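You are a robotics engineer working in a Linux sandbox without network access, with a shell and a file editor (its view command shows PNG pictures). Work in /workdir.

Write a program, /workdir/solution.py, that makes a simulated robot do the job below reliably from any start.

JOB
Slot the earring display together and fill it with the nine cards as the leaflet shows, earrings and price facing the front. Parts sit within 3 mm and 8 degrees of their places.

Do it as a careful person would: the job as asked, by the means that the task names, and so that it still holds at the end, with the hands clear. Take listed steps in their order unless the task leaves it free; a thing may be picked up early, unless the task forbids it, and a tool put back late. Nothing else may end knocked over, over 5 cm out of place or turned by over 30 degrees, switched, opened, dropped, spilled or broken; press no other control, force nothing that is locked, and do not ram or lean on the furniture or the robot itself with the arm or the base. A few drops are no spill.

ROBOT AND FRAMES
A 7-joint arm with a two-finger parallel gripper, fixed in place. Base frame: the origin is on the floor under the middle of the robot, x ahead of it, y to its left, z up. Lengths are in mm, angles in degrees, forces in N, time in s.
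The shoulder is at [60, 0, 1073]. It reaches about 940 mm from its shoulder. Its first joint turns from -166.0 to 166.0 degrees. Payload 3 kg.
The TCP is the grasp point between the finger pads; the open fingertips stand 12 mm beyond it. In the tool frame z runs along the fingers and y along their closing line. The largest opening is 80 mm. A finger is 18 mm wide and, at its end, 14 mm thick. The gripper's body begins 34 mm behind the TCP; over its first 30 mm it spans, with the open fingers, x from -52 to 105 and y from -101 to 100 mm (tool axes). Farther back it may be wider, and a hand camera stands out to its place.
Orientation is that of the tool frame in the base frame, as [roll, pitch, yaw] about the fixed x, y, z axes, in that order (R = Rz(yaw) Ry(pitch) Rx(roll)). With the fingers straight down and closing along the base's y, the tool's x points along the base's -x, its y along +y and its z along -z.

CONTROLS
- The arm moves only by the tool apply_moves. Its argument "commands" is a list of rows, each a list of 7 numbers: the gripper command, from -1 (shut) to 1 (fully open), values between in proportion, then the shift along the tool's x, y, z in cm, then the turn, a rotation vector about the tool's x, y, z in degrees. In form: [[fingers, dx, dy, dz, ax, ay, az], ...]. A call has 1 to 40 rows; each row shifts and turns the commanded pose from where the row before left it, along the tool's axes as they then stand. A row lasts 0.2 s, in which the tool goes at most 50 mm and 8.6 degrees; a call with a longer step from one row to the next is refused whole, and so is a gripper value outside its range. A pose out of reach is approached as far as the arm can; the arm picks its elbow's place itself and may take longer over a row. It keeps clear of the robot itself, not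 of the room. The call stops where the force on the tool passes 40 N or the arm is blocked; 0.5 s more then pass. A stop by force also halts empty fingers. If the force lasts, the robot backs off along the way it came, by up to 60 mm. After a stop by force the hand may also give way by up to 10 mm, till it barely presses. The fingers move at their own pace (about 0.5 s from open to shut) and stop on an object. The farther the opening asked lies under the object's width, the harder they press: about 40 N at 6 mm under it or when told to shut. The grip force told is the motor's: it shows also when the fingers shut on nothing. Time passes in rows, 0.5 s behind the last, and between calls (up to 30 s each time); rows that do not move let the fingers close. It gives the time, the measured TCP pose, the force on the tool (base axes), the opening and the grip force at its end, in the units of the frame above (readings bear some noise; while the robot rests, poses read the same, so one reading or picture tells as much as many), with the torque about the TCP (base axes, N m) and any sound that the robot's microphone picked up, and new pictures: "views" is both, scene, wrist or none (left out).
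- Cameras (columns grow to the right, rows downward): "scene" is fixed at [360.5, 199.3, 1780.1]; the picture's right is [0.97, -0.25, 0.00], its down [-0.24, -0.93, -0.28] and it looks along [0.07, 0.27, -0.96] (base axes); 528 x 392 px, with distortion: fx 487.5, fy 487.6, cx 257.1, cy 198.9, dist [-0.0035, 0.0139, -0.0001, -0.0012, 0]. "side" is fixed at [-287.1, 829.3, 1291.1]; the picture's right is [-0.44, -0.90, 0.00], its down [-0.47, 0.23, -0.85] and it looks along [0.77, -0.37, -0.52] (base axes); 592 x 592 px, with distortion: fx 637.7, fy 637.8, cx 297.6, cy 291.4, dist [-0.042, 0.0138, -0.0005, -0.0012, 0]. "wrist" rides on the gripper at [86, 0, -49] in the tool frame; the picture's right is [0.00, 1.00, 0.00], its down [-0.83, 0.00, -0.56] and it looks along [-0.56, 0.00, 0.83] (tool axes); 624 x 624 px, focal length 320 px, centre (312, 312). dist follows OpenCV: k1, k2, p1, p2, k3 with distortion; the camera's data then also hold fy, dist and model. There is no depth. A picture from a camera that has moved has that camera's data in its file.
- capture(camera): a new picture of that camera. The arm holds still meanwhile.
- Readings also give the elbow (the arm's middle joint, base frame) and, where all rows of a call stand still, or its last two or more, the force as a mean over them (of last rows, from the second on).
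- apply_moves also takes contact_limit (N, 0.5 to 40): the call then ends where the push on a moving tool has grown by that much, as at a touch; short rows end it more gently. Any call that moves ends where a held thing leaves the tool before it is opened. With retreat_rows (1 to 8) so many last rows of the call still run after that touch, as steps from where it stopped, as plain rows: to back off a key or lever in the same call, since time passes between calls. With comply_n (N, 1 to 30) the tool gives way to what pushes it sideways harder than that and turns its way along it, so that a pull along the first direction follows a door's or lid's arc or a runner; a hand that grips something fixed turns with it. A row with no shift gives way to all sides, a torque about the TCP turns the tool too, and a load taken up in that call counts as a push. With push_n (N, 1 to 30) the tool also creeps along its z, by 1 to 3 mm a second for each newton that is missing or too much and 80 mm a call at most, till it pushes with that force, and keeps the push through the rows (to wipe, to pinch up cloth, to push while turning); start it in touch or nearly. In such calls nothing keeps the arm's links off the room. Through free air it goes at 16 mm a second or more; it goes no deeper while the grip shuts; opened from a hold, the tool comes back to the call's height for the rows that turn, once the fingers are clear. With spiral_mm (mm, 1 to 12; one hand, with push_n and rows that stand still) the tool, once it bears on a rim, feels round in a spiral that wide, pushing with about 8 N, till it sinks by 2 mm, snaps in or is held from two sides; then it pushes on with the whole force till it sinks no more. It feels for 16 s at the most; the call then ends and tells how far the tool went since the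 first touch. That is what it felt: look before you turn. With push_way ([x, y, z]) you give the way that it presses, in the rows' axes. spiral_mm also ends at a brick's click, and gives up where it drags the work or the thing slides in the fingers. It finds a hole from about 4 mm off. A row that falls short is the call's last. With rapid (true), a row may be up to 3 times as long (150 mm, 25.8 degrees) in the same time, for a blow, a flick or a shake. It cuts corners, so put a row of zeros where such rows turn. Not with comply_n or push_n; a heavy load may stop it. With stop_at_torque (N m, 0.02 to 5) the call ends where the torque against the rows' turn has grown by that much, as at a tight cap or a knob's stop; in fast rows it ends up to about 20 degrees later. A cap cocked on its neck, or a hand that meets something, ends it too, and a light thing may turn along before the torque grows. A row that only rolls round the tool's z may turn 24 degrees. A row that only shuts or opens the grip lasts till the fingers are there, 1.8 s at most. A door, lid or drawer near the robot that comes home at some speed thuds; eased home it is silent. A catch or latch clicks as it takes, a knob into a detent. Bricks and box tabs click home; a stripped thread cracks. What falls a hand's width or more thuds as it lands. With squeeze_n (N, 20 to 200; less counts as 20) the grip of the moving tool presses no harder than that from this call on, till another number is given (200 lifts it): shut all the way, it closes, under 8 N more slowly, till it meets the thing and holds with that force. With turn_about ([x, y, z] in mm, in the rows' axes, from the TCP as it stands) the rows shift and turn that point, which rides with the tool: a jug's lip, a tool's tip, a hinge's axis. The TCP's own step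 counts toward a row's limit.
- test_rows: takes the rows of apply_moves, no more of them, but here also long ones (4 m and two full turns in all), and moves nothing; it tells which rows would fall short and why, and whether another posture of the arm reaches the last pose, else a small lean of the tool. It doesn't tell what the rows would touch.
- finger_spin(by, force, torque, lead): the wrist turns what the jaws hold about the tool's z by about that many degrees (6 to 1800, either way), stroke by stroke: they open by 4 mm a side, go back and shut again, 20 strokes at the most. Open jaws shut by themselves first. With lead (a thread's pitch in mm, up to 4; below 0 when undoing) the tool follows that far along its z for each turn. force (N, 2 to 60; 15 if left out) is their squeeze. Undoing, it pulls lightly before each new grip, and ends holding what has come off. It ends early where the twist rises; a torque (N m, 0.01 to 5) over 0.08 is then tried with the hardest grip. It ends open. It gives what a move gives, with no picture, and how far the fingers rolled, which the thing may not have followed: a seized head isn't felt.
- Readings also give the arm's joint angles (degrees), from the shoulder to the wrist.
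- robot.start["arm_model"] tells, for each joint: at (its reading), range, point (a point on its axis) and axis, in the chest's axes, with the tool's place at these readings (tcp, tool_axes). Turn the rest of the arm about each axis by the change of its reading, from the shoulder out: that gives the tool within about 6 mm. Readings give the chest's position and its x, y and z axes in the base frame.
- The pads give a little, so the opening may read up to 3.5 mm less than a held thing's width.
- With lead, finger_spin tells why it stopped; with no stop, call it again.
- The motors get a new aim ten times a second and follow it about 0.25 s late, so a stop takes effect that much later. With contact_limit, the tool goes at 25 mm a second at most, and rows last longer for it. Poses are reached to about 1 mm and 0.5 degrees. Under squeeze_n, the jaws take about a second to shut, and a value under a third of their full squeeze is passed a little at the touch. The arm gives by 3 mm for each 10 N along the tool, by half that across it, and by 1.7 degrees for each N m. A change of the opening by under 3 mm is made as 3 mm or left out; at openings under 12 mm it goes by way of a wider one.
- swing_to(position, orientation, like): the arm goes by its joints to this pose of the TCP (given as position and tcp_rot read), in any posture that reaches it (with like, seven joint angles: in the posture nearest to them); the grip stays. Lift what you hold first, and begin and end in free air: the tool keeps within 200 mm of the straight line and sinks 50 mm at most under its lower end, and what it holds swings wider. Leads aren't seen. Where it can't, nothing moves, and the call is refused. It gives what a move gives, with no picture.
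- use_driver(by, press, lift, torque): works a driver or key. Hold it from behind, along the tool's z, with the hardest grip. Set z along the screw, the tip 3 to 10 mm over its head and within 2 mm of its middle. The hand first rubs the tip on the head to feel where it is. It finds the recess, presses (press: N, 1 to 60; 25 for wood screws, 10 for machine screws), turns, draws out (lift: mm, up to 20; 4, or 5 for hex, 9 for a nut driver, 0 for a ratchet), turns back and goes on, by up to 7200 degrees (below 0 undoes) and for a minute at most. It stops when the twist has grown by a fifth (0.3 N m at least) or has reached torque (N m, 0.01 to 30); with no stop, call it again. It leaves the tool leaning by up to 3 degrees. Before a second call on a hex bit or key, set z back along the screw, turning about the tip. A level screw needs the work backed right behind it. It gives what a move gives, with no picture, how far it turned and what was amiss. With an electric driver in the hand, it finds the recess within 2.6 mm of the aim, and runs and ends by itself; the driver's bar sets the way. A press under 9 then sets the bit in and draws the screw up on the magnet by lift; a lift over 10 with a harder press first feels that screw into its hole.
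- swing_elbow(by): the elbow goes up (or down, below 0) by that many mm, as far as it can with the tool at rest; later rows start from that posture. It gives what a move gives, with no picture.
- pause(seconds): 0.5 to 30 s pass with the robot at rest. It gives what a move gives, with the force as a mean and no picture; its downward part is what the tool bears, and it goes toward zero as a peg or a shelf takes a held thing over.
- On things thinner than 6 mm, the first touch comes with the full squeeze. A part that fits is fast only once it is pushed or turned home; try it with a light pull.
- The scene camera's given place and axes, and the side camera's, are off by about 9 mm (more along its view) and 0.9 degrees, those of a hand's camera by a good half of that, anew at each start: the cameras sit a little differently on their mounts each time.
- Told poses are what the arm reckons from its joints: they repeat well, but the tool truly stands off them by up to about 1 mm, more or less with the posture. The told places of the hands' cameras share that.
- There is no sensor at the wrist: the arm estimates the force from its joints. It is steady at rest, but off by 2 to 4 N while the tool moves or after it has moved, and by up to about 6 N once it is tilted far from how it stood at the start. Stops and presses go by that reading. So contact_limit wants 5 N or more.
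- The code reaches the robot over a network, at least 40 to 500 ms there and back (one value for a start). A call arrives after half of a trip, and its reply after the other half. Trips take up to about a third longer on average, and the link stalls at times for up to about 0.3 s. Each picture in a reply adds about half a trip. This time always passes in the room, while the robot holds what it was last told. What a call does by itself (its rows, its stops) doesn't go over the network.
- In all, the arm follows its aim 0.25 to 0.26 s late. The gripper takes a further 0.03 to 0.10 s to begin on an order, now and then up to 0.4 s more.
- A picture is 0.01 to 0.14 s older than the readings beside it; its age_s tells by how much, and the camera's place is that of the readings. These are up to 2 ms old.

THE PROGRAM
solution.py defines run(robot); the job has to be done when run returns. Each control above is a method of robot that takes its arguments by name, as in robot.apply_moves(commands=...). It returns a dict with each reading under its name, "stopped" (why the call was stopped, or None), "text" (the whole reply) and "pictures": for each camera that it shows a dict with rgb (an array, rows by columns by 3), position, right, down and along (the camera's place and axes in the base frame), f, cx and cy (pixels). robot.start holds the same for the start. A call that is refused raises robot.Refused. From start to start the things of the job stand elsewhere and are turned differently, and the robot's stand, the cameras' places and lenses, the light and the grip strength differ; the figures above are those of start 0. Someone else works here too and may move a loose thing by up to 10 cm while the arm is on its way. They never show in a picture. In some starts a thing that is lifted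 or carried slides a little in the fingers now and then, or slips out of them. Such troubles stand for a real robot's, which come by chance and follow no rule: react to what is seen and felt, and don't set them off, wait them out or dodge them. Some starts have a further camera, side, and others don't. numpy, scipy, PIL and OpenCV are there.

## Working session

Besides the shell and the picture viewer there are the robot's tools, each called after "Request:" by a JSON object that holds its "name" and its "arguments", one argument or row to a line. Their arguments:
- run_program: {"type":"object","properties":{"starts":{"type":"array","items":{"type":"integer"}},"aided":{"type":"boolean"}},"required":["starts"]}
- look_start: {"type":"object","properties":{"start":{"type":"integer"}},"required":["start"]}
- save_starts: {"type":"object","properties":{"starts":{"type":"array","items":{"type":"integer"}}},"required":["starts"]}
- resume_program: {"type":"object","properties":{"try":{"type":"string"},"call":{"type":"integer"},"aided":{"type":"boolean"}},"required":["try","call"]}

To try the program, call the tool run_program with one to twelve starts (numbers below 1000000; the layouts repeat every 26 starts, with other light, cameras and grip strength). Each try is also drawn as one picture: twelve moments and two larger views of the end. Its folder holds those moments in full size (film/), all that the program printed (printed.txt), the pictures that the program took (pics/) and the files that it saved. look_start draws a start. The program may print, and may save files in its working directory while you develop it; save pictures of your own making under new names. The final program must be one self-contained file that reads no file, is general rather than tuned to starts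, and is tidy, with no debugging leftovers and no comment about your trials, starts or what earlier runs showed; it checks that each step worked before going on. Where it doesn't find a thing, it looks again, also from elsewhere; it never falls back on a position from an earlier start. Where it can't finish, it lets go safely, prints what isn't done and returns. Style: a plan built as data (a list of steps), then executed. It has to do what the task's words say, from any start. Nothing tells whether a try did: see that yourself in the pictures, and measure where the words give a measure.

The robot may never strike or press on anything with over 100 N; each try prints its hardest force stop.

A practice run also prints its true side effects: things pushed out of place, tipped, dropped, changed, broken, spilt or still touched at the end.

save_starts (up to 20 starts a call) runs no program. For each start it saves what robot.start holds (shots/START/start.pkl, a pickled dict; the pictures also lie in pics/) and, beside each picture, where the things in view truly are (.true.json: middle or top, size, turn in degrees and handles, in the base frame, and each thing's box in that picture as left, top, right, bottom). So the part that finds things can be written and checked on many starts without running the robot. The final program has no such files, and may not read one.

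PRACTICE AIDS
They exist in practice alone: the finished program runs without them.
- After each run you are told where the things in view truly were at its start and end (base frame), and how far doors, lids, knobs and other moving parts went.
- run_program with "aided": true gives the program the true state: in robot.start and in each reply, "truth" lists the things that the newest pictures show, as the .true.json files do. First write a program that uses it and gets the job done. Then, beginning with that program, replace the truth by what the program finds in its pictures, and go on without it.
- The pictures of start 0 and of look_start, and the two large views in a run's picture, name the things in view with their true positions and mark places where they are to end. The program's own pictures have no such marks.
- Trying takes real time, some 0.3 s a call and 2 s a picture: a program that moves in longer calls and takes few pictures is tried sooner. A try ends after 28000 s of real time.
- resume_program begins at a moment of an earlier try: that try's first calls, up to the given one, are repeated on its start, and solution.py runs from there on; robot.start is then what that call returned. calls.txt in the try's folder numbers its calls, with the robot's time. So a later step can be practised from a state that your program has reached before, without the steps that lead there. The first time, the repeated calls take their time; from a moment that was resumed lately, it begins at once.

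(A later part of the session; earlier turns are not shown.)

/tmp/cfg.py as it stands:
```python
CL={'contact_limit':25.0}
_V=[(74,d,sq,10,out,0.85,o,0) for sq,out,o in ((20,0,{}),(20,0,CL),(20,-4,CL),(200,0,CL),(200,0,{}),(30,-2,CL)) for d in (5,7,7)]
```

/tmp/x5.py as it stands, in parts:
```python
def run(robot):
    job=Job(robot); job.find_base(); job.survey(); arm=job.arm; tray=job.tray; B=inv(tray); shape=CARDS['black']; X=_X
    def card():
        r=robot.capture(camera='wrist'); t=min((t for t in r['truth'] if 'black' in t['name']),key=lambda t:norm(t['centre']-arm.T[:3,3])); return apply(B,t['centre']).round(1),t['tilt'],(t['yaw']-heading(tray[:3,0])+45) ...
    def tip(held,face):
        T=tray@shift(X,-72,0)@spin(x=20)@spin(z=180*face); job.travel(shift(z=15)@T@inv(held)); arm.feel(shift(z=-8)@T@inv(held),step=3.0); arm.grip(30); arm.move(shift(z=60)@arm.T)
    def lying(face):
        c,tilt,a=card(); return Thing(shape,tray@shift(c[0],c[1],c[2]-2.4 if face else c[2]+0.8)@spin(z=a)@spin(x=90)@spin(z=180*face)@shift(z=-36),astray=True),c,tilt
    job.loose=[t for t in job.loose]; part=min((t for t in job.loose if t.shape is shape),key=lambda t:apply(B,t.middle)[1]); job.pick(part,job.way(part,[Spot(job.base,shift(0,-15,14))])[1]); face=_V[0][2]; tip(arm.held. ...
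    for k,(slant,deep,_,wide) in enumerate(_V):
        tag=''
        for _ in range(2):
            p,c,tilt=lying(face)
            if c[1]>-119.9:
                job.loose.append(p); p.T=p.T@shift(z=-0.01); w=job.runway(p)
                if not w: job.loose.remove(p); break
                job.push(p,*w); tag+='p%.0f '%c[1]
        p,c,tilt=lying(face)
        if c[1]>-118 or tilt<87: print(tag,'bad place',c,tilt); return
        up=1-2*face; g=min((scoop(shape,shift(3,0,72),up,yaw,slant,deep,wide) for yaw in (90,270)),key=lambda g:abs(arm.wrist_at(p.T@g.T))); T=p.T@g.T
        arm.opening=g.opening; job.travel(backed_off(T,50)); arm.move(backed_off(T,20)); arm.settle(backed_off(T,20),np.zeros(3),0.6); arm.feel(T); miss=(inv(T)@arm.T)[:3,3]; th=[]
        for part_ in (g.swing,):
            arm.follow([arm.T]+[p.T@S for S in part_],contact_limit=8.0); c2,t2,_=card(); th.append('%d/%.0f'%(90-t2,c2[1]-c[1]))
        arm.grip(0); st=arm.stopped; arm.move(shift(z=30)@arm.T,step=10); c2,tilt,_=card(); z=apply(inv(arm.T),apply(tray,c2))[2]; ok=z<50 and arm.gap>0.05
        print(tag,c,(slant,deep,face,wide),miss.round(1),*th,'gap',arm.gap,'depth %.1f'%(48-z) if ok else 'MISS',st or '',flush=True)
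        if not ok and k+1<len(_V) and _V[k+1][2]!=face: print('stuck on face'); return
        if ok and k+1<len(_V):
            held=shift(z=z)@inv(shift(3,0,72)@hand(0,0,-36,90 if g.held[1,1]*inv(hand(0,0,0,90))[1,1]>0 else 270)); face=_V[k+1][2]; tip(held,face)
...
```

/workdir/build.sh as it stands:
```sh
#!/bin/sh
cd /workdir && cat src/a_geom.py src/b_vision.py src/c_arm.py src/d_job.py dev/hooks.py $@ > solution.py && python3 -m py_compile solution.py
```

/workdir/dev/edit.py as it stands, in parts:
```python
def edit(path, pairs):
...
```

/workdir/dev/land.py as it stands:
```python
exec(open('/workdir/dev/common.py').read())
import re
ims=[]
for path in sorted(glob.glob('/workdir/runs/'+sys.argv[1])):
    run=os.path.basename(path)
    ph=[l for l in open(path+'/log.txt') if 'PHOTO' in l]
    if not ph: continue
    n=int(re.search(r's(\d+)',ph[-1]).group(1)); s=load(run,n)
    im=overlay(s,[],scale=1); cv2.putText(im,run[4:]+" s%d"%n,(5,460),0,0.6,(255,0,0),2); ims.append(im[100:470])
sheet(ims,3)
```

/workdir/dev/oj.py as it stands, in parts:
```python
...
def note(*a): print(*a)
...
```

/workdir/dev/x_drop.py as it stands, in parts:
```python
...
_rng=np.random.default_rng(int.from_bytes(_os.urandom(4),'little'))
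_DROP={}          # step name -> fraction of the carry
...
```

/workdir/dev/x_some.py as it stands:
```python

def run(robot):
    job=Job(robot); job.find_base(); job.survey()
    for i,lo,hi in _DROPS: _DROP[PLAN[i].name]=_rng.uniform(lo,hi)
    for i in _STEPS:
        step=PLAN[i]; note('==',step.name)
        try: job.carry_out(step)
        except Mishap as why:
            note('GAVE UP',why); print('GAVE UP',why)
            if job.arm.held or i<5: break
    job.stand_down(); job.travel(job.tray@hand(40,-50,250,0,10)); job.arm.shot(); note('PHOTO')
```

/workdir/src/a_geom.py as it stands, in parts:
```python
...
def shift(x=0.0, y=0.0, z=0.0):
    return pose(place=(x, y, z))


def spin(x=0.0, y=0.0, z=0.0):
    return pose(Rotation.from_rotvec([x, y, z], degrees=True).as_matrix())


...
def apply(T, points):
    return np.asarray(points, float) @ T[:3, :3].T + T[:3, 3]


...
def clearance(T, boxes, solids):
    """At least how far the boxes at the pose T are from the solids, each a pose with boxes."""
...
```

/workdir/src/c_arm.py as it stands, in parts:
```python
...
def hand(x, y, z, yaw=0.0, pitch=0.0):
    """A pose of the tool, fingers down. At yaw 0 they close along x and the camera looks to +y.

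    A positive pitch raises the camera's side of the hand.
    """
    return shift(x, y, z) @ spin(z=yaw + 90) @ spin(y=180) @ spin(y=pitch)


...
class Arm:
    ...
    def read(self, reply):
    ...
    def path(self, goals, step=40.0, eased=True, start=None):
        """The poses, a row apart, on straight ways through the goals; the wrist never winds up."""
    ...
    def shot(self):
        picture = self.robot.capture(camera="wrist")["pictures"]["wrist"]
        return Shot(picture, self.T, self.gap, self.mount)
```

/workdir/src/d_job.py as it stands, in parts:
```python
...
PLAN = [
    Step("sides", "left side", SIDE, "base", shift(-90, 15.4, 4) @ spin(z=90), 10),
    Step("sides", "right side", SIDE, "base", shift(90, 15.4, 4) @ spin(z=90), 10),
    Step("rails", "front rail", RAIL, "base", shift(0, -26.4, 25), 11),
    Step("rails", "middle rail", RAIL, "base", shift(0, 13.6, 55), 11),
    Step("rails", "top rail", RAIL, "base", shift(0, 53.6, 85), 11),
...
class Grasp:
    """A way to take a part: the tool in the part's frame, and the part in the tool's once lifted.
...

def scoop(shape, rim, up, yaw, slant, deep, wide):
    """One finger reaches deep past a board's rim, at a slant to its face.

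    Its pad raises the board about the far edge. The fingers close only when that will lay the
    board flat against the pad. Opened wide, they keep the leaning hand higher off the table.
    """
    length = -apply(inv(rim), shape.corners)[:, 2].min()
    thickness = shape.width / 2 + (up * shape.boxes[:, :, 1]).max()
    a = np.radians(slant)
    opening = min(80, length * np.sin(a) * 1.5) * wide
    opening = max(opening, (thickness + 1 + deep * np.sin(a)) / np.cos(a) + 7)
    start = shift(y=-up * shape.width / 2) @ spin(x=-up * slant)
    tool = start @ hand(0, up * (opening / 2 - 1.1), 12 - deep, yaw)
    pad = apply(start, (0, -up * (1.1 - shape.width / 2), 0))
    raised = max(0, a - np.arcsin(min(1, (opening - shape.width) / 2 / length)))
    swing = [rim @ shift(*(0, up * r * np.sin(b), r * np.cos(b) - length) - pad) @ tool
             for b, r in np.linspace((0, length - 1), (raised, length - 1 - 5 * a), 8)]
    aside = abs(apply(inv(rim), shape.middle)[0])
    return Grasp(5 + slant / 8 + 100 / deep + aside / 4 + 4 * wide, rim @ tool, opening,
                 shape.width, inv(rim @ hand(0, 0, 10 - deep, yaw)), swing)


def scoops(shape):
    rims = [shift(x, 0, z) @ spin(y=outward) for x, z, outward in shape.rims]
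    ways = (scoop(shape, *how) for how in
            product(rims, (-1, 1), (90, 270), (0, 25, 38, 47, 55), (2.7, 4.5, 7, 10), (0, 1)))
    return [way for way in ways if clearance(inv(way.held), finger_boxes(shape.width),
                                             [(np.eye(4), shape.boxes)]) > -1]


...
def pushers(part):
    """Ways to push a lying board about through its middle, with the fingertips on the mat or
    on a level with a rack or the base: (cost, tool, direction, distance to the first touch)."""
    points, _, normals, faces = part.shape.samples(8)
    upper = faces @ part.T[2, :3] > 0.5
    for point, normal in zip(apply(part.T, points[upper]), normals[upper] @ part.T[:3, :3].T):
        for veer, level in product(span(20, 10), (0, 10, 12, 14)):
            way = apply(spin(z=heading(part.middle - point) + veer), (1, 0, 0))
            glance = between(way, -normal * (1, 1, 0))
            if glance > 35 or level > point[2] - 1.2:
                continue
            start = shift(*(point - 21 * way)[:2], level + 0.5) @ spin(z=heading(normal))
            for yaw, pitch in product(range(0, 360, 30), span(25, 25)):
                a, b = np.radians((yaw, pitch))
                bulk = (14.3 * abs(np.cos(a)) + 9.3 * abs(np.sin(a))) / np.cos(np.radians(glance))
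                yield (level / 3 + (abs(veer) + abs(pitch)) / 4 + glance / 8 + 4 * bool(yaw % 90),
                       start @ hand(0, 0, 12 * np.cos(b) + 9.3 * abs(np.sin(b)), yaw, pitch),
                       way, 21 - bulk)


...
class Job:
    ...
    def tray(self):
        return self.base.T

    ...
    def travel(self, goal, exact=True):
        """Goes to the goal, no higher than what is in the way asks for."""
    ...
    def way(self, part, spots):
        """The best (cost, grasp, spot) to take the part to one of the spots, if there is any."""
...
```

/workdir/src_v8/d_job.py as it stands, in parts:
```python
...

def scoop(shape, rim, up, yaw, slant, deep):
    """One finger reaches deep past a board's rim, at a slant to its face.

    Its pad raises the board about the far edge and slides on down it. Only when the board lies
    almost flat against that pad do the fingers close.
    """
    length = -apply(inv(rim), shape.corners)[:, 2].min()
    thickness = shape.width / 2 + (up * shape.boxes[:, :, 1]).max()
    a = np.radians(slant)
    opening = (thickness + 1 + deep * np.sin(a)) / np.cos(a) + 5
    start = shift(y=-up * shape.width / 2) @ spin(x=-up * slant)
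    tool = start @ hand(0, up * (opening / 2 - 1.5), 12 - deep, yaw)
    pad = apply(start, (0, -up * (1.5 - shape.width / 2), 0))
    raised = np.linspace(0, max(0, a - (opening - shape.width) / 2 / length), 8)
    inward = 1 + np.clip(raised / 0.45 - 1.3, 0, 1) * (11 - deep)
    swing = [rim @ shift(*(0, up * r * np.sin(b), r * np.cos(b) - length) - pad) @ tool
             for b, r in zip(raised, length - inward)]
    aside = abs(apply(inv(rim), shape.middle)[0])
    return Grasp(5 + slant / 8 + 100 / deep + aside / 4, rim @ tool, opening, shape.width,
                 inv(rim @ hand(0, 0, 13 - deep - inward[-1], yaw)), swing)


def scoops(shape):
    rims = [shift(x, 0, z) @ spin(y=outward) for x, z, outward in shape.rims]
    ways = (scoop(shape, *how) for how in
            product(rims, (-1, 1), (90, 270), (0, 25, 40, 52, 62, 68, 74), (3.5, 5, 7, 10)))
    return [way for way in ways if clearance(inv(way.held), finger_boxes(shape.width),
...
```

```bash
cd /workdir && python3 - <<'EOF'
import sys; sys.path.insert(0,'dev')
from edit import edit
edit('src/d_job.py',[
(('''def scoop(shape''','''    return [way for way in ways if clearance(inv(way.held)'''),
'''def scoop(shape, rim, up, yaw, slant, deep):
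    """One finger reaches deep past a board's rim, at a slant to its face.

    Its pad raises the board about the far edge, pushing a little so that the rim stays on it.
    The fingers close only when that will lay the board flat against the pad.
    """
    length = -apply(inv(rim), shape.corners)[:, 2].min()
    thickness = shape.width / 2 + (up * shape.boxes[:, :, 1]).max()
    a = np.radians(slant)
    opening = (thickness + 1 + deep * np.sin(a)) / np.cos(a) + 7
    start = shift(y=-up * shape.width / 2) @ spin(x=-up * slant)
    tool = start @ hand(0, up * (opening / 2 - 1.1), 12 - deep, yaw)
    pad = apply(start, (0, -up * (1.1 - shape.width / 2), 0))
    raised = np.arcsin(max(0, np.sin(a) - (opening - shape.width) / 2 * np.cos(a) / length))
    swing = [rim @ shift(*(0, up * length * np.sin(b), length * (np.cos(b) - 1) - push) - pad) @ tool
             for b, push in np.linspace((0, 1), (raised, 1 + 6 * a), 8)]
    aside = abs(apply(inv(rim), shape.middle)[0])
    return Grasp(5 + slant / 8 + 100 / deep + aside / 4, rim @ tool, opening, shape.width,
                 inv(rim @ hand(0, 0, 11 - deep, yaw)), swing)


def scoops(shape):
    rims = [shift(x, 0, z) @ spin(y=outward) for x, z, outward in shape.rims]
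    ways = (scoop(shape, *how) for how in
            product(rims, (-1, 1), (90, 270), (0, 25, 40, 52, 62, 70), (5, 6.5, 8, 10)))
'''),
('if glance > 35 or level > point[2] - 1.2:','if glance > 35 or level > max(0, point[2] - 1.2):'),
])
s=open('/tmp/x5.py').read()
s=s.replace("slant,deep,wide) for yaw","slant,deep) for yaw")
s=s[:s.index('_V=[')]+"_V=[(70,10,0,0),(70,8,0,0),(70,6.5,0,0),(62,6.5,0,0),(70,5,0,0),(62,5,0,0),(52,5,0,0),(52,8,0,0),(62,10,0,0),(70,10,1,0),(70,8,1,0),(62,8,1,0),(70,6.5,1,0),(52,6.5,1,0)]\n"
open('/tmp/x5.py','w').write(s)
EOF
./build.sh /tmp/x5.py
```

```text
(no output)
```

Request:
{"name": "run_program", "arguments": {
  "starts": [11],
  "aided": true
}}

```text
start 11: the program ran to its end; ended at 527 s after 376 calls; force stops 0; side effects: ed card02 is still touched; picture: runs/049_start11/film.png
truly, at the start (base frame, mm): stepped side middle [430.0, 649.0, 805.0], turned -135.0 degrees; stepped side middle [462.0, 681.0, 805.0], turned -135.0 degrees; slotted rail middle [333.0, 548.0, 769.0], turned -44.0 degrees; pink display card middle [724.0, 272.0, 795.0], turned -45.0 degrees; teal display card middle [777.0, 219.0, 795.0], turned -45.0 degrees; black display card middle [831.0, 165.0, 795.0], turned -45.0 degrees; slotted rail middle [365.0, 580.0, 769.0], turned -46.0 degrees; teal display card middle [813.0, 254.0, 795.0], turned -45.0 degrees; black display card middle [866.0, 201.0, 795.0], turned -45.0 degrees; pink display card middle [759.0, 308.0, 795.0], turned -45.0 degrees; slotted rail middle [397.0, 612.0, 769.0], turned -45.0 degrees; black display card middle [901.0, 236.0, 795.0], turned -45.0 degrees; pink display card middle [795.0, 343.0, 795.0], turned -45.0 degrees; teal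 display card middle [848.0, 289.0, 795.0], turned -45.0 degrees; price plaque middle [745.0, 186.0, 776.0], turned -45.0 degrees; ring cone middle [734.0, 151.0, 784.0], turned 175.0 degrees
truly, at the end (base frame, mm): stepped side middle [430.0, 649.0, 805.0], turned -135.0 degrees; stepped side middle [462.0, 681.0, 805.0], turned -135.0 degrees; slotted rail middle [333.0, 548.0, 769.0], turned -44.0 degrees; pink display card middle [723.0, 271.0, 795.0], turned -45.0 degrees; teal display card middle [777.0, 218.0, 795.0], turned -45.0 degrees; black display card middle [780.0, 83.0, 819.0], turned 137.0 degrees; slotted rail middle [365.0, 580.0, 769.0], turned -46.0 degrees; teal display card middle [812.0, 253.0, 795.0], turned -45.0 degrees; black display card middle [865.0, 200.0, 795.0], turned -45.0 degrees; pink display card middle [759.0, 307.0, 795.0], turned -45.0 degrees; slotted rail middle [397.0, 612.0, 769.0], turned -45.0 degrees; black display card middle [901.0, 235.0, 795.0], turned -45.0 degrees; pink display card middle [794.0, 342.0, 795.0], turned -45.0 degrees; teal display card middle [847.0, 289.0, 795.0], turned -45.0 degrees; price plaque middle [745.0, 186.0, 776.0], turned -45.0 degrees; ring cone middle [734.0, 151.0, 784.0], turned 175.0 degrees
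p-111  [ 373.  -123.4    3.2] (70, 10, 0, 0) [-0.1 -0.2 -0.1] 55/28 gap 0.3 depth 5.6 
p-110  [ 373.  -123.4    3.2] (70, 8, 0, 0) [-0.5 -0.2 -0.2] 0/10 gap 0.0 MISS 
p-114  [ 373.7 -124.1    3.2] (70, 6.5, 0, 0) [ 0.1 -0.1  0.1] 0/8 gap 0.0 MISS 
p-116  [ 372.3 -124.1    3.2] (62, 6.5, 0, 0) [-0.3 -0.8  0.4] 0/6 gap 0.0 MISS 
p-118  [ 373.  -124.8    3.2] (70, 5, 0, 0) [-0.3  0.4 -0.1] 63/26 gap 0.3 depth 2.1 
p-109  [ 374.4 -123.4    3.2] (62, 5, 0, 0) [ 0.7  0.2 -0.3] 57/21 gap 0.3 depth 3.3 
p-110  [ 373.7 -124.1    3.2] (52, 5, 0, 0) [-0.6  0.8 -0.4] 50/16 gap 0.3 depth 3.2 
p-110  [ 375.2 -124.1    3.2] (52, 8, 0, 0) [-0.1 -0.8  1.3] 48/16 gap 0.3 depth 6.2 
p-111  [ 373.7 -124.1    3.2] (62, 10, 0, 0) [-0.9  0.3  0.2] 52/23 gap 0.3 depth 6.2 
p-108  [ 372.3 -124.1    3.2] (70, 10, 1, 0) [ 0.2  0.2 -0.6] 0/6 gap 0.0 MISS 
p-118  [ 373.7 -124.1    3.2] (70, 8, 1, 0) [-0.2  0.1  0.2] 0/4 gap 0.0 MISS 
p-120  [ 373.7 -124.1    3.2] (62, 8, 1, 0) [-0.5 -0.2  0. ] 48/26 gap 0.3 depth 5.7 
p-110  [ 373.7 -124.1    3.2] (70, 6.5, 1, 0) [-0.4  0.2 -0.3] 0/4 gap 0.0 MISS 
p-120  [ 373.7 -124.1    3.2] (52, 6.5, 1, 0) [-0.8  0.1  0.1] 44/18 gap 0.3 depth 6.2
```

```bash
cd /workdir && python3 - <<'EOF'
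import sys; sys.path.insert(0,'dev')
from edit import edit
edit('src/d_job.py',[
('''Grasp(5 + slant / 8 + 100 / deep + aside / 4, rim @ tool, opening, shape.width,
                 inv(rim @ hand(0, 0, 11 - deep, yaw)), swing)''',
'''Grasp(5 + slant / 8 + max(0, slant - 58) + 70 / deep + aside / 4, rim @ tool, opening,
                 shape.width, inv(rim @ hand(0, 0, 12 - deep + slant / 35, yaw)), swing)'''),
])
EOF
cat > dev/x_all.py <<'EOF'

_run=run
def run(robot):
    for i,lo,hi in _DROPS: _DROP[PLAN[i].name]=_rng.uniform(lo,hi)
    global PLAN_ALL
    _run(robot)
    j=_job[0]; j.travel(j.tray@hand(40,-50,250,0,10)); j.arm.shot(); note('PHOTO')
EOF
echo "_STEPS=[0,1,2,3,4,5,6,7]; _DROPS=[(0,0.1,0.9),(3,0.1,0.9),(5,0.1,0.9),(7,0.1,0.9)]" > /tmp/cfg.py; ./build.sh dev/x_drop.py dev/x_some.py /tmp/cfg.py
```

```text
(no output)
```

Request:
{"name": "run_program", "arguments": {
  "starts": [4,5,6,7],
  "aided": true
}}

```text
start 4: the program ran to its end; ended at 6080 s after 2186 calls; force stops 0; side effects: none; picture: runs/050_start4/film.png
truly, at the start (base frame, mm): stepped side middle [359.0, 649.0, 805.0], turned -135.0 degrees; stepped side middle [391.0, 681.0, 805.0], turned -135.0 degrees; slotted rail middle [262.0, 548.0, 769.0], turned -44.0 degrees; pink display card middle [653.0, 272.0, 795.0], turned -45.0 degrees; teal display card middle [707.0, 219.0, 795.0], turned -45.0 degrees; black display card middle [760.0, 165.0, 795.0], turned -45.0 degrees; slotted rail middle [294.0, 580.0, 769.0], turned -46.0 degrees; teal display card middle [742.0, 254.0, 795.0], turned -45.0 degrees; black display card middle [795.0, 201.0, 795.0], turned -45.0 degrees; pink display card middle [688.0, 308.0, 795.0], turned -45.0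 degrees; slotted rail middle [326.0, 612.0, 769.0], turned -45.0 degrees; black display card middle [831.0, 236.0, 795.0], turned -45.0 degrees; pink display card middle [724.0, 343.0, 795.0], turned -45.0 degrees; teal display card middle [777.0, 290.0, 795.0], turned -45.0 degrees; price plaque middle [674.0, 186.0, 776.0], turned -45.0 degrees; ring cone middle [593.0, 180.0, 784.0], turned 168.0 degrees
truly, at the end (base frame, mm): stepped side middle [604.0, 355.0, 776.0], turned 135.0 degrees; stepped side middle [476.0, 488.0, 809.0], turned -48.0 degrees; slotted rail middle [507.0, 394.0, 791.0], turned -47.0 degrees; pink display card middle [652.0, 272.0, 795.0], turned -45.0 degrees; teal display card middle [706.0, 218.0, 795.0], turned -45.0 degrees; black display card middle [759.0, 165.0, 795.0], turned -45.0 degrees; slotted rail middle [559.0, 445.0, 829.0], turned -52.0 degrees; teal display card middle [741.0, 254.0, 795.0], turned -45.0 degrees; black display card middle [795.0, 200.0, 795.0], turned -45.0 degrees; pink display card middle [688.0, 307.0, 795.0], turned -45.0 degrees; slotted rail middle [260.0, 696.0, 769.0], turned -43.0 degrees; black display card middle [830.0, 236.0, 795.0], turned -45.0 degrees; pink display card middle [723.0, 342.0, 795.0], turned -45.0 degrees; teal display card middle [777.0, 289.0, 795.0], turned -45.0 degrees; price plaque middle [474.0, 365.0, 780.0], turned -48.0 degrees; ring cone middle [407.0, 442.0, 798.0], turned -161.0 degrees
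left side: the side slid in the fingers
left side: the side slipped out of the fingers
right side: the fingers missed the side
right side: the fingers missed the side
right side: the fingers missed the side
right side: the fingers missed the side
right side: the fingers missed the side
right side: the fingers missed the side
right side: the fingers missed the side
right side: the fingers missed the side
right side: the fingers missed the side
right side: the fingers missed the side
right side: the fingers missed the side
right side: the side slipped out of the fingers
middle rail: the rail slipped out of the fingers
top rail: the rail slipped out of the fingers
left cone: the cone slipped out of the fingers
plaque: the plaque slipped out of the fingers
plaque: the plaque lies otherwise than it seemed

start 5: the program ran to its end; ended at 1064 s after 481 calls; force stops 0; side effects: none; picture: runs/050_start5/film.png
truly, at the start (base frame, mm): stepped side middle [394.0, 614.0, 805.0], turned -135.0 degrees; stepped side middle [426.0, 646.0, 805.0], turned -135.0 degrees; slotted rail middle [298.0, 513.0, 769.0], turned -44.0 degrees; pink display card middle [688.0, 237.0, 795.0], turned -45.0 degrees; teal display card middle [742.0, 184.0, 795.0], turned -45.0 degrees; black display card middle [795.0, 130.0, 795.0], turned -45.0 degrees; slotted rail middle [329.0, 545.0, 769.0], turned -46.0 degrees; teal display card middle [777.0, 219.0, 795.0], turned -45.0 degrees; black display card middle [831.0, 165.0, 795.0], turned -45.0 degrees; pink display card middle [724.0, 272.0, 795.0], turned -45.0 degrees; slotted rail middle [361.0, 576.0, 769.0], turned -45.0 degrees; black display card middle [866.0, 201.0, 795.0], turned -45.0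 degrees; pink display card middle [759.0, 308.0, 795.0], turned -45.0 degrees; teal display card middle [813.0, 254.0, 795.0], turned -45.0 degrees; price plaque middle [709.0, 151.0, 776.0], turned -45.0 degrees; ring cone middle [550.0, 212.0, 784.0], turned 28.0 degrees
truly, at the end (base frame, mm): stepped side middle [501.0, 459.0, 809.0], turned -45.0 degrees; stepped side middle [629.0, 332.0, 809.0], turned -45.0 degrees; slotted rail middle [535.0, 366.0, 794.0], turned -45.0 degrees; pink display card middle [688.0, 236.0, 795.0], turned -45.0 degrees; teal display card middle [741.0, 183.0, 795.0], turned -45.0 degrees; black display card middle [795.0, 129.0, 795.0], turned -45.0 degrees; slotted rail middle [564.0, 394.0, 824.0], turned -45.0 degrees; teal display card middle [777.0, 218.0, 795.0], turned -45.0 degrees; black display card middle [830.0, 165.0, 795.0], turned -45.0 degrees; pink display card middle [723.0, 272.0, 795.0], turned -45.0 degrees; slotted rail middle [592.0, 423.0, 854.0], turned -45.0 degrees; black display card middle [865.0, 200.0, 795.0], turned -45.0 degrees; pink display card middle [759.0, 307.0, 795.0], turned -45.0 degrees; teal display card middle [812.0, 254.0, 795.0], turned -45.0 degrees; price plaque middle [507.0, 336.0, 780.0], turned -45.0 degrees; ring cone middle [581.0, 266.0, 798.0], turned 20.0 degrees
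left side: the side slipped out of the fingers
right side: the side slid in the fingers
middle rail: the rail slipped out of the fingers
left cone: the cone slipped out of the fingers
plaque: the plaque slipped out of the fingers

start 6: the program ran to its end; ended at 1958 s after 757 calls; force stops 0; side effects: none; picture: runs/050_start6/film.png
truly, at the start (base frame, mm): stepped side middle [394.0, 685.0, 805.0], turned -135.0 degrees; stepped side middle [426.0, 716.0, 805.0], turned -135.0 degrees; slotted rail middle [298.0, 583.0, 769.0], turned -44.0 degrees; pink display card middle [688.0, 308.0, 795.0], turned -45.0 degrees; teal display card middle [742.0, 254.0, 795.0], turned -45.0 degrees; black display card middle [795.0, 201.0, 795.0], turned -45.0 degrees; slotted rail middle [329.0, 615.0, 769.0], turned -46.0 degrees; teal display card middle [777.0, 290.0, 795.0], turned -45.0 degrees; black display card middle [831.0, 236.0, 795.0], turned -45.0 degrees; pink display card middle [724.0, 343.0, 795.0], turned -45.0 degrees; slotted rail middle [361.0, 647.0, 769.0], turned -45.0 degrees; black display card middle [866.0, 271.0, 795.0], turned -45.0 degrees; pink display card middle [759.0, 378.0, 795.0], turned -45.0 degrees; teal display card middle [813.0, 325.0, 795.0], turned -45.0 degrees; price plaque middle [709.0, 221.0, 776.0], turned -45.0 degrees; ring cone middle [575.0, 268.0, 784.0], turned -144.0 degrees
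truly, at the end (base frame, mm): stepped side middle [502.0, 531.0, 809.0], turned -45.0 degrees; stepped side middle [629.0, 404.0, 809.0], turned -45.0 degrees; slotted rail middle [536.0, 438.0, 794.0], turned -45.0 degrees; pink display card middle [688.0, 307.0, 795.0], turned -45.0 degrees; teal display card middle [741.0, 254.0, 795.0], turned -45.0 degrees; black display card middle [795.0, 200.0, 795.0], turned -45.0 degrees; slotted rail middle [564.0, 466.0, 824.0], turned -45.0 degrees; teal display card middle [777.0, 289.0, 795.0], turned -45.0 degrees; black display card middle [830.0, 235.0, 795.0], turned -45.0 degrees; pink display card middle [723.0, 342.0, 795.0], turned -45.0 degrees; slotted rail middle [592.0, 494.0, 854.0], turned -45.0 degrees; black display card middle [865.0, 271.0, 795.0], turned -45.0 degrees; pink display card middle [758.0, 378.0, 795.0], turned -45.0 degrees; teal display card middle [812.0, 324.0, 795.0], turned -45.0 degrees; price plaque middle [506.0, 408.0, 780.0], turned -45.0 degrees; ring cone middle [436.0, 482.0, 798.0], turned -100.0 degrees
left side: the side slipped out of the fingers
left side: the side is not where it was
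left side: the fingers met something
left side: the fingers met something
left side: the fingers met something
left side: the fingers met something
middle rail: the rail slipped out of the fingers
middle rail: the rail is not where it was
left cone: the cone slipped out of the fingers
plaque: the plaque slipped out of the fingers
plaque: the plaque is not where it was
plaque: the plaque is not where it was
plaque: the plaque is not where it was
plaque: the plaque is not where it was
plaque: the plaque is not where it was

start 7: the program ran to its end; ended at 2588 s after 1179 calls; force stops 0; side effects: none; picture: runs/050_start7/film.png
truly, at the start (base frame, mm): stepped side middle [253.0, 755.0, 805.0], turned -135.0 degrees; stepped side middle [285.0, 787.0, 805.0], turned -135.0 degrees; slotted rail middle [156.0, 654.0, 769.0], turned -44.0 degrees; pink display card middle [547.0, 378.0, 795.0], turned -45.0 degrees; teal display card middle [600.0, 325.0, 795.0], turned -45.0 degrees; black display card middle [654.0, 271.0, 795.0], turned -45.0 degrees; slotted rail middle [188.0, 686.0, 769.0], turned -46.0 degrees; teal display card middle [636.0, 360.0, 795.0], turned -45.0 degrees; black display card middle [689.0, 307.0, 795.0], turned -45.0 degrees; pink display card middle [582.0, 414.0, 795.0], turned -45.0 degrees; slotted rail middle [220.0, 718.0, 769.0], turned -45.0 degrees; black display card middle [725.0, 342.0, 795.0], turned -45.0 degrees; pink display card middle [618.0, 449.0, 795.0], turned -45.0 degrees; teal display card middle [671.0, 396.0, 795.0], turned -45.0 degrees; price plaque middle [568.0, 292.0, 776.0], turned -45.0 degrees; ring cone middle [463.0, 327.0, 784.0], turned -86.0 degrees
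truly, at the end (base frame, mm): stepped side middle [311.0, 729.0, 775.0], turned -18.0 degrees; stepped side middle [358.0, 605.0, 809.0], turned -45.0 degrees; slotted rail middle [410.0, 524.0, 792.0], turned -32.0 degrees; pink display card middle [546.0, 378.0, 795.0], turned -45.0 degrees; teal display card middle [600.0, 325.0, 795.0], turned -45.0 degrees; black display card middle [653.0, 271.0, 795.0], turned -45.0 degrees; slotted rail middle [436.0, 559.0, 810.0], turned -30.0 degrees; teal display card middle [635.0, 360.0, 795.0], turned -45.0 degrees; black display card middle [689.0, 307.0, 795.0], turned -45.0 degrees; pink display card middle [582.0, 414.0, 795.0], turned -45.0 degrees; slotted rail middle [220.0, 718.0, 769.0], turned -45.0 degrees; black display card middle [724.0, 342.0, 795.0], turned -45.0 degrees; pink display card middle [617.0, 449.0, 795.0], turned -45.0 degrees; teal display card middle [671.0, 395.0, 795.0], turned -45.0 degrees; price plaque middle [568.0, 293.0, 776.0], turned -45.0 degrees; ring cone middle [463.0, 328.0, 784.0], turned -86.0 degrees
left side: the side slipped out of the fingers
right side: no side can be taken
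right side: no side can be taken
middle rail: the rail slipped out of the fingers
middle rail: the rail slipped out of the fingers
middle rail: the fingers met something
middle rail: the rail is not where it was
middle rail: the fingers met something
middle rail: the rail does not go in
middle rail: the hand can't be freed
middle rail: the hand can't be freed
top rail: the hand can't be freed
top rail: the hand can't be freed
top rail: the hand can't be freed
top rail: the hand can't be freed
top rail: the hand can't be freed
top rail: the hand can't be freed
top rail: the hand can't be freed
top rail: the hand can't be freed
top rail: the hand can't be freed
top rail: the hand can't be freed
top rail: the hand can't be freed
top rail: the hand can't be freed
left cone: the hand can't be freed
left cone: the hand can't be freed
left cone: the hand can't be freed
left cone: the hand can't be freed
left cone: the hand can't be freed
left cone: the hand can't be freed
left cone: the hand can't be freed
left cone: the hand can't be freed
left cone: the hand can't be freed
left cone: the hand can't be freed
left cone: the hand can't be freed
left cone: the hand can't be freed
right cone: the hand can't be freed
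right cone: the hand can't be freed
right cone: the hand can't be freed
right cone: the hand can't be freed
right cone: the hand can't be freed
right cone: the hand can't be freed
right cone: the hand can't be freed
right cone: the hand can't be freed
right cone: the hand can't be freed
right cone: the hand can't be freed
right cone: the hand can't be freed
right cone: the hand can't be freed
plaque: the hand can't be freed
plaque: the hand can't be freed
plaque: the hand can't be freed
plaque: the hand can't be freed
plaque: the hand can't be freed
plaque: the hand can't be freed
plaque: the hand can't be freed
plaque: the hand can't be freed
plaque: the hand can't be freed
plaque: the hand can't be freed
plaque: the hand can't be freed
plaque: the hand can't be freed
```

```bash
cd /workdir && ./rc.sh '050_*'; grep -h DROP runs/050_*/log.txt | cut -c1-80; python3 dev/land.py '050_*'
```

```text
## 050_start4
left side: [s11]!side slid in fingers in4 h5 h5 h5 h5 h5 h5 h4 in13 in5 h0 G(30 -0 74)(0  -1)l0 [c99]gap6.0 [s18]!side slipped  srch0.40/0.80 
  [s34]lies(-218 69 17)n(-.2 -.1 -1)top(-.6 .8 )q0.9 G(30 -0 74)(0  -1)l1 [c147]gap6.0 in3 h-0 CHECK1.3/0/0.90
right side: [s44]!fingers missed side srch0.28/0.80 
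  [s59]lies(-212 65 17)n(-.2 -.1 -1)top(-.7 .8 )q0.87 G(-42 -10 16)(0 .9 -.5)l29 [c226]gap0.0 [s62]!fingers missed side srch0.24/0.84 
  [s78]lies(-208 62 18)n(-.2 -.1 -1)top(-.7 .7 )q0.85 G(0 -10 38)( .9 -.3)l22 [c276]gap0.0 [s81]!fingers missed side srch0.29/0.83 
  [s96]lies(-204 59 18)n(-.2 -.2 -1)top(-.7 .7 )q0.88 G(0 -10 40)( .9 -.3)l22 [c324]gap0.0 [s99]!fingers missed side srch0.29/0.84 
  [s114]lies(-200 58 18)n(-.2 -.2 -1)top(-.7 .7 )q0.85 G(0 -10 40)(0 .9 -.3)l23 [c372]gap0.0 [s117]!fingers missed side srch0.34/0.84 
  [s132]lies(-197 56 18)n(-.2 -.2 -1)top(-.7 .7 )q0.86 G(-50 -10 20)(.5 .9 )l14 [c420]gap0.0 [s135]!fingers missed side srch0.32/0.82 
  [s150]lies(-197 57 18)n(-.2 -.2 -1)top(-.7 .7 )q0.89 G(-50 -10 20)(.5 .9 )l14 [c465]gap0.0 [s153]!fingers missed side srch0.33/0.80 
  [s168]lies(-195 58 17)n(-.2 -.2 -1)top(-.8 .7 )q0.84 G(-44 -10 20)(.3 .9 0)l6 [c517]gap0.0 [s171]!fingers missed side srch0.32/0.83 
  [s186]lies(-195 58 17)n(-.2 -.2 -1)top(-.8 .7 )q0.87 G(0 -10 40)( .9 -.3)l23 [c567]gap0.0 [s189]!fingers missed side srch0.32/0.82 
  [s204]lies(-192 57 17)n(-.2 -.2 -1)top(-.8 .6 )q0.86 G(0 -10 40)(0 .9 -.3)l24 [c614]gap0.0 [s207]!fingers missed side srch0.33/0.85 
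  [s222]lies(-190 55 17)n(-.2 -.2 -1)top(-.8 .6 )q0.87 G(-50 -10 20)(.5 .9 0)l14 [c661]gap0.0 [s225]!fingers missed side srch0.33/0.83 
  [s240]lies(-190 57 16)n(-.2 -.2 -1)top(-.8 .6 )q0.86 G(0 -10 38)( .9 -.3)l24 [c711]gap4.8 in8 [s245]!side slipped 
middle rail: [s284]!rail slipped  G(0 -0 16)(0  -1)l0 [c881]gap21.7 in7 h-4 CHECK5.1/18/0.52 srch0.37/0.96 
  [s304]lies(-3 16 57)n(-.1 1 -.3)top(.2 .3 .9)q0.96 G(0 -0 16)(0  -1)l19 [c928]gap21.7 in5 h-4 CHECK11.0/6/0.60 srch0.39/0.96 
  [s321]lies(-0 12 50)n( 1 0)top(.2  1)q0.96 G(-36 0 16)(.1 0 -1)l5 [c978]gap21.8 in5 h-1 CHECK1.9/4/0.48 srch0.33/0.96 
  [s338]lies(-8 14 54)n(0 1 0)top(.2  1)q0.96 G(-35 -0 16)(0  -1)l12 [c1028]gap21.8 in5 h-2 CHECK2.4/4/0.52 srch0.36/0.90 
  [s355]lies(-1 13 50)n(0 -1 )top(.2  1)q0.98 G(36 -0 16)(-.1  -1)l5 [c1076]gap22.0 in6 h-4 CHECK1.2/0/0.49 srch0.40/0.94 
  [s372]lies(-1 13 51)n(0 1 0)top(.2  1)q0.97 G(-36 0 16)(.1 0 -1)l5 [c1131]gap21.8 in5 h-1 CHECK2.4/4/0.49 srch0.46/0.95 
  [s389]lies(-6 13 54)n( 1 0)top(.2  1)q0.95 G(-35 -0 16)(0  -1)l12 [c1177]gap21.7 in5 h-3 CHECK2.3/0/0.51 srch0.39/0.96 
  [s406]lies(-0 12 50)n( 1 0)top(.2  1)q0.96 G(-36 0 16)(.1 0 -1)l5 [c1227]gap21.8 in6 h-1 CHECK3.1/4/0.50 srch0.35/0.96 
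  [s423]lies(-6 13 53)n(0 1 0)top(.2  1)q0.97 G(-35 -0 16)(0  -1)l12 [c1273]gap21.8 in4 h-3 CHECK1.3/2/0.51 srch0.36/0.97 
  [s440]lies(-0 14 50)n( -1 )top(.2  1)q0.97 G(36 -0 16)(-.1  -1)l5 [c1323]gap21.8 in5 h-2 CHECK1.5/1/0.49 srch0.39/0.97 
  [s457]lies(-1 13 50)n( -1 )top(.2  1)q0.96 G(36 -0 16)(-.1  -1)l5 [c1370]gap21.8 in4 h-3 CHECK1.2/4/0.49
top rail: [s614]!rail slipped  srch0.39/0.93 
  [s630]lies(-7 53 70)n(-.1 -1 -.1)top(.3 -.1 .9)q0.94 G(-0 0 16)( 0 -1)l22 [c1844]gap21.7 in5 h-3 CHECK0.5/3/0.42 srch0.41/0.97 
  [s647]lies(-3 53 68)n( -1 )top(.3  .9)q0.97 G(-0 0 16)( 0 -1)l20 [c1889]gap21.6 in5 h-2 srch0.44/0.96 
  [s664]lies(-0 54 67)n( -1 )top(.3  .9)q0.98 G(-0 0 16)( 0 -1)l19 [c1938]gap21.7 in6 h-3 CHECK6.2/4/0.41
left cone: [s677]!cone slipped  G(-0 -0 18)(  -1)l0 [c1991]gap23.2 in4 h-0 CHECK0.3/0/0.92
plaque: [s708]!plaque slipped  srch0.00/0.82 
  [s725]lies(51 -60 28)n(-.2 .8 .6)top(.2 -.6 .8)q0.95 G(-3 7 38)(0 -.4 -.9)l12 [s728]!plaque lies otherwise than it seem srch0.00/0.81 
  [s744]lies(52 -63 26)n(-.3 .9 .4)top(.1 -.4 .9)q0.83 G(0 -0 40)(-.1  -1)l25 [c2152]gap3.0 in10 in5 h2 CHECK0.5/0/0.99
## 050_start5
left side: [s11]!side slipped  srch0.23/0.90 
  [s26]lies(-216 -2 23)n(0  1)top(.4 -.9 )q0.86 G(40 12 76)( -.8 -.6)l40 [c76]gap39.0 in10 in3 h-0 CHECK0.5/0/0.86
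right side: [s38]!side slid in fingers G(30 -0 74)(0  -1)l0 [c136]gap6.1 in4 h-1 CHECK2.0/0/0.89
middle rail: [s61]!rail slipped  G(0 -0 16)(0  -1)l0 [c215]gap21.6 in5 h0 CHECK1.3/0/0.93
left cone: [s81]!cone slipped  srch0.85 G(-0 -0 18)(  -1)l0 [c304]gap23.0 in4 h0 CHECK0.6/0/0.97
plaque: [s119]!plaque slipped  srch0.00/0.99 
  [s133]lies(135 -62 31)n(.4 .7 .6)top(.1 -.7 .7)q0.95 G(30 -0 40)(0  -1)l46 [c445]gap3.0 in9 in5 h0 CHECK1.1/2/0.99
## 050_start6
left side: [s11]!side slipped  G(30 -0 74)(0  -1)l5 [s19]!side is not where it was srch0.26/0.93 
  [s35]lies(-185 0 27)n( .4 .9)top(.7 -.6 .2)q0.94 G(0 8 46)( -.8 -.6)l27 [s38]!fingers met something srch0.22/0.95 
  [s53]lies(-186 1 27)n( .4 .9)top(.7 -.7 .3)q0.94 G(0 8 46)(0 -.8 -.6)l27 [s56]!fingers met something srch0.22/0.94 
  [s71]lies(-188 3 26)n( .3 .9)top(.7 -.7 .3)q0.94 G(0 8 46)( -.8 -.6)l27 [s74]!fingers met something srch0.22/0.94 
  [s89]lies(-188 5 26)n( .3 .9)top(.7 -.7 .3)q0.94 G(0 8 46)(0 -.8 -.6)l26 [s92]!fingers met something srch0.24/0.90 
  [s107]lies(-190 8 25)n( .3 .9)top(.6 -.7 .3)q0.94 G(40 14 76)( -.8 -.6)l28 [c276]gap38.8 in9 in4 h-1 CHECK1.0/0/0.80
middle rail: [s135]!rail slipped  G(0 -0 16)(0  -1)l0 [s143]!rail is not where it was G(0 -0 16)(0  -1)l0 [c407]gap21.6 in5 h0 CHECK0.4/0/0.99
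left cone: [s164]!cone slipped  srch0.94 G(-0 -0 18)(  -1)l0 [c493]gap23.8 in4 h-0 CHECK1.0/0/0.90
plaque: [s192]!plaque slipped  G(0 -0 40)(0  -1)l2 [s198]!plaque is not where it was G(0 -0 40)(0  -1)l2 [s205]!plaque is not where it was G(0 -0 40)(0  -1)l1 [s212]!plaque is not where it was G(0 -0 40)(0  -1)l1 [s219]!plaque is not where it was G(0 -0 40)(0  -1)l1 [s226]!plaque is not where it was srch0.31/0.95 
  [s240]lies(227 -59 24)n( 1 .2)top(.1 -.2 1)q0.92 G(0 -0 40)(0  -1)l13 [c665]gap3.2 in6 in8 in7 in9 in8 in9 in9 in9 in10 in5 h1 CHECK0.6/0/0.97
## 050_start7
left side: [s11]!side slipped  srch0.33/0.89 
  [s26]lies(-216 69 17)n(-.2 -.1 -1)top(-.6 .8 )q0.91 G(31 -0 74)(-.2  -1)l10 [c77]gap6.0 in4 h-1 CHECK0.9/0/0.94
right side: [s33]!no side can be taken srch0.31/0.87 
  [s48]lies(-216 69 16)n(-.2 -.1 -1)top(-.6 .8 )q0.9 [s48]!no side can be taken
middle rail: [s166]!rail slipped  G(0 -0 16)(0  -1)l0 [c568]gap21.6 in5 h-4 CHECK2.0/4/0.48 srch0.62/0.97 
  [s186]lies(-1 14 50)n(0 1 )top(.2 0 1)q0.97 G(0 -0 16)(0  -1)l13 [c618]gap21.6 in5 h-3 CHECK1.8/4/0.50 srch0.61/0.98 
  [s203]lies(-1 14 47)n( -1 )top(.2  1)q0.96 G(-0 0 16)( 0 -1)l12 [c663]gap21.6 in5 h-3 CHECK2.0/4/0.52 srch0.65/0.98 
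  [s220]lies(-0 14 47)n( -1 )top(.2  1)q0.96 G(-0 0 16)( 0 -1)l12 [c709]gap21.6 [s224]!rail slipped  G(0 -0 16)(0  -1)l0 [s231]!fingers met something G(-1 0 16)(.2 0 -1)l10 [s239]!rail is not where it was G(-1 0 16)(.2 0 -1)l10 [s247]!fingers met something G(2 -0 16)(-.3  -1)l15 [c796]gap22.1 in5 h5 h5 h6 h5 h6 h4 h6 in5 in6 h6 h6 h7 h6 h7 h6 h7 in6 h6 h6 h6 h5 h6 h5 h7 in6 h6 h6 h6 h6 h6 h5 h6 in6 h6 h5 h6 h5 h6 h4 h6 in6 h5 h5 h6 h5 h6 h4 h6 in6 h5 h4 h5 h3 h4 h3 srch0.40/0.96 
  [s268]lies(-18 -10 37)n(-.2 .9 .3)top(.2 -.3 1)q0.97 G(2 -0 16)(-.3  -1)l27 [c1029]gap21.6 in6 h5 h4 h5 h4 h6 h4 h6 in5 in10 in10 in10 in10 in10 in10 in10 in23 in7 in10 in10 in10 in10 in10 in10 in10 [s274]!rail does not go in [s274]!hand can't be freed [s274]!hand can't be freed
top rail: [s274]!hand can't be freed [s274]!hand can't be freed [s274]!hand can't be freed [s274]!hand can't be freed [s274]!hand can't be freed [s274]!hand can't be freed [s274]!hand can't be freed [s274]!hand can't be freed [s274]!hand can't be freed [s274]!hand can't be freed [s274]!hand can't be freed [s274]!hand can't be freed
left cone: [s274]!hand can't be freed [s274]!hand can't be freed [s274]!hand can't be freed [s274]!hand can't be freed [s274]!hand can't be freed [s274]!hand can't be freed [s274]!hand can't be freed [s274]!hand can't be freed [s274]!hand can't be freed [s274]!hand can't be freed [s274]!hand can't be freed [s274]!hand can't be freed
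right cone: [s274]!hand can't be freed [s274]!hand can't be freed [s274]!hand can't be freed [s274]!hand can't be freed [s274]!hand can't be freed [s274]!hand can't be freed [s274]!hand can't be freed [s274]!hand can't be freed [s274]!hand can't be freed [s274]!hand can't be freed [s274]!hand can't be freed [s274]!hand can't be freed
plaque: [s274]!hand can't be freed [s274]!hand can't be freed [s274]!hand can't be freed [s274]!hand can't be freed [s274]!hand can't be freed [s274]!hand can't be freed [s274]!hand can't be freed [s274]!hand can't be freed [s274]!hand can't be freed [s274]!hand can't be freed [s274]!hand can't be freed [s274]!hand can't be freed
[s18 c102] DROP left side 0.56 (-164.3 21.6 49.2)
[s284 c863] DROP middle rail 0.34 (-229.3 -37.7 119.9)
[s677 c1971] DROP left cone 0.13 (218.3 -104.1 80.2)
[s708 c2063] DROP plaque 0.70 (47.1 -62.8 90.4)
[s11 c28] DROP left side 0.33 (-225.8 37.4 49.8)
[s61 c199] DROP middle rail 0.27 (-253.0 -38.0 119.5)
[s81 c271] DROP left cone 0.65 (-27.2 -87.1 69.6)
[s119 c404] DROP plaque 0.53 (117.6 -63.4 89.8)
[s11 c30] DROP left side 0.42 (-212.6 31.4 49.8)
[s135 c369] DROP middle rail 0.24 (-251.4 -42.1 119.9)
[s164 c461] DROP left cone 0.84 (-82.0 -70.2 69.8)
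[s192 c549] DROP plaque 0.42 (194.8 -59.7 89.5)
[s11 c30] DROP left side 0.59 (-163.8 21.3 49.6)
[s166 c549] DROP middle rail 0.44 (0.7 -28.4 120.7)
```

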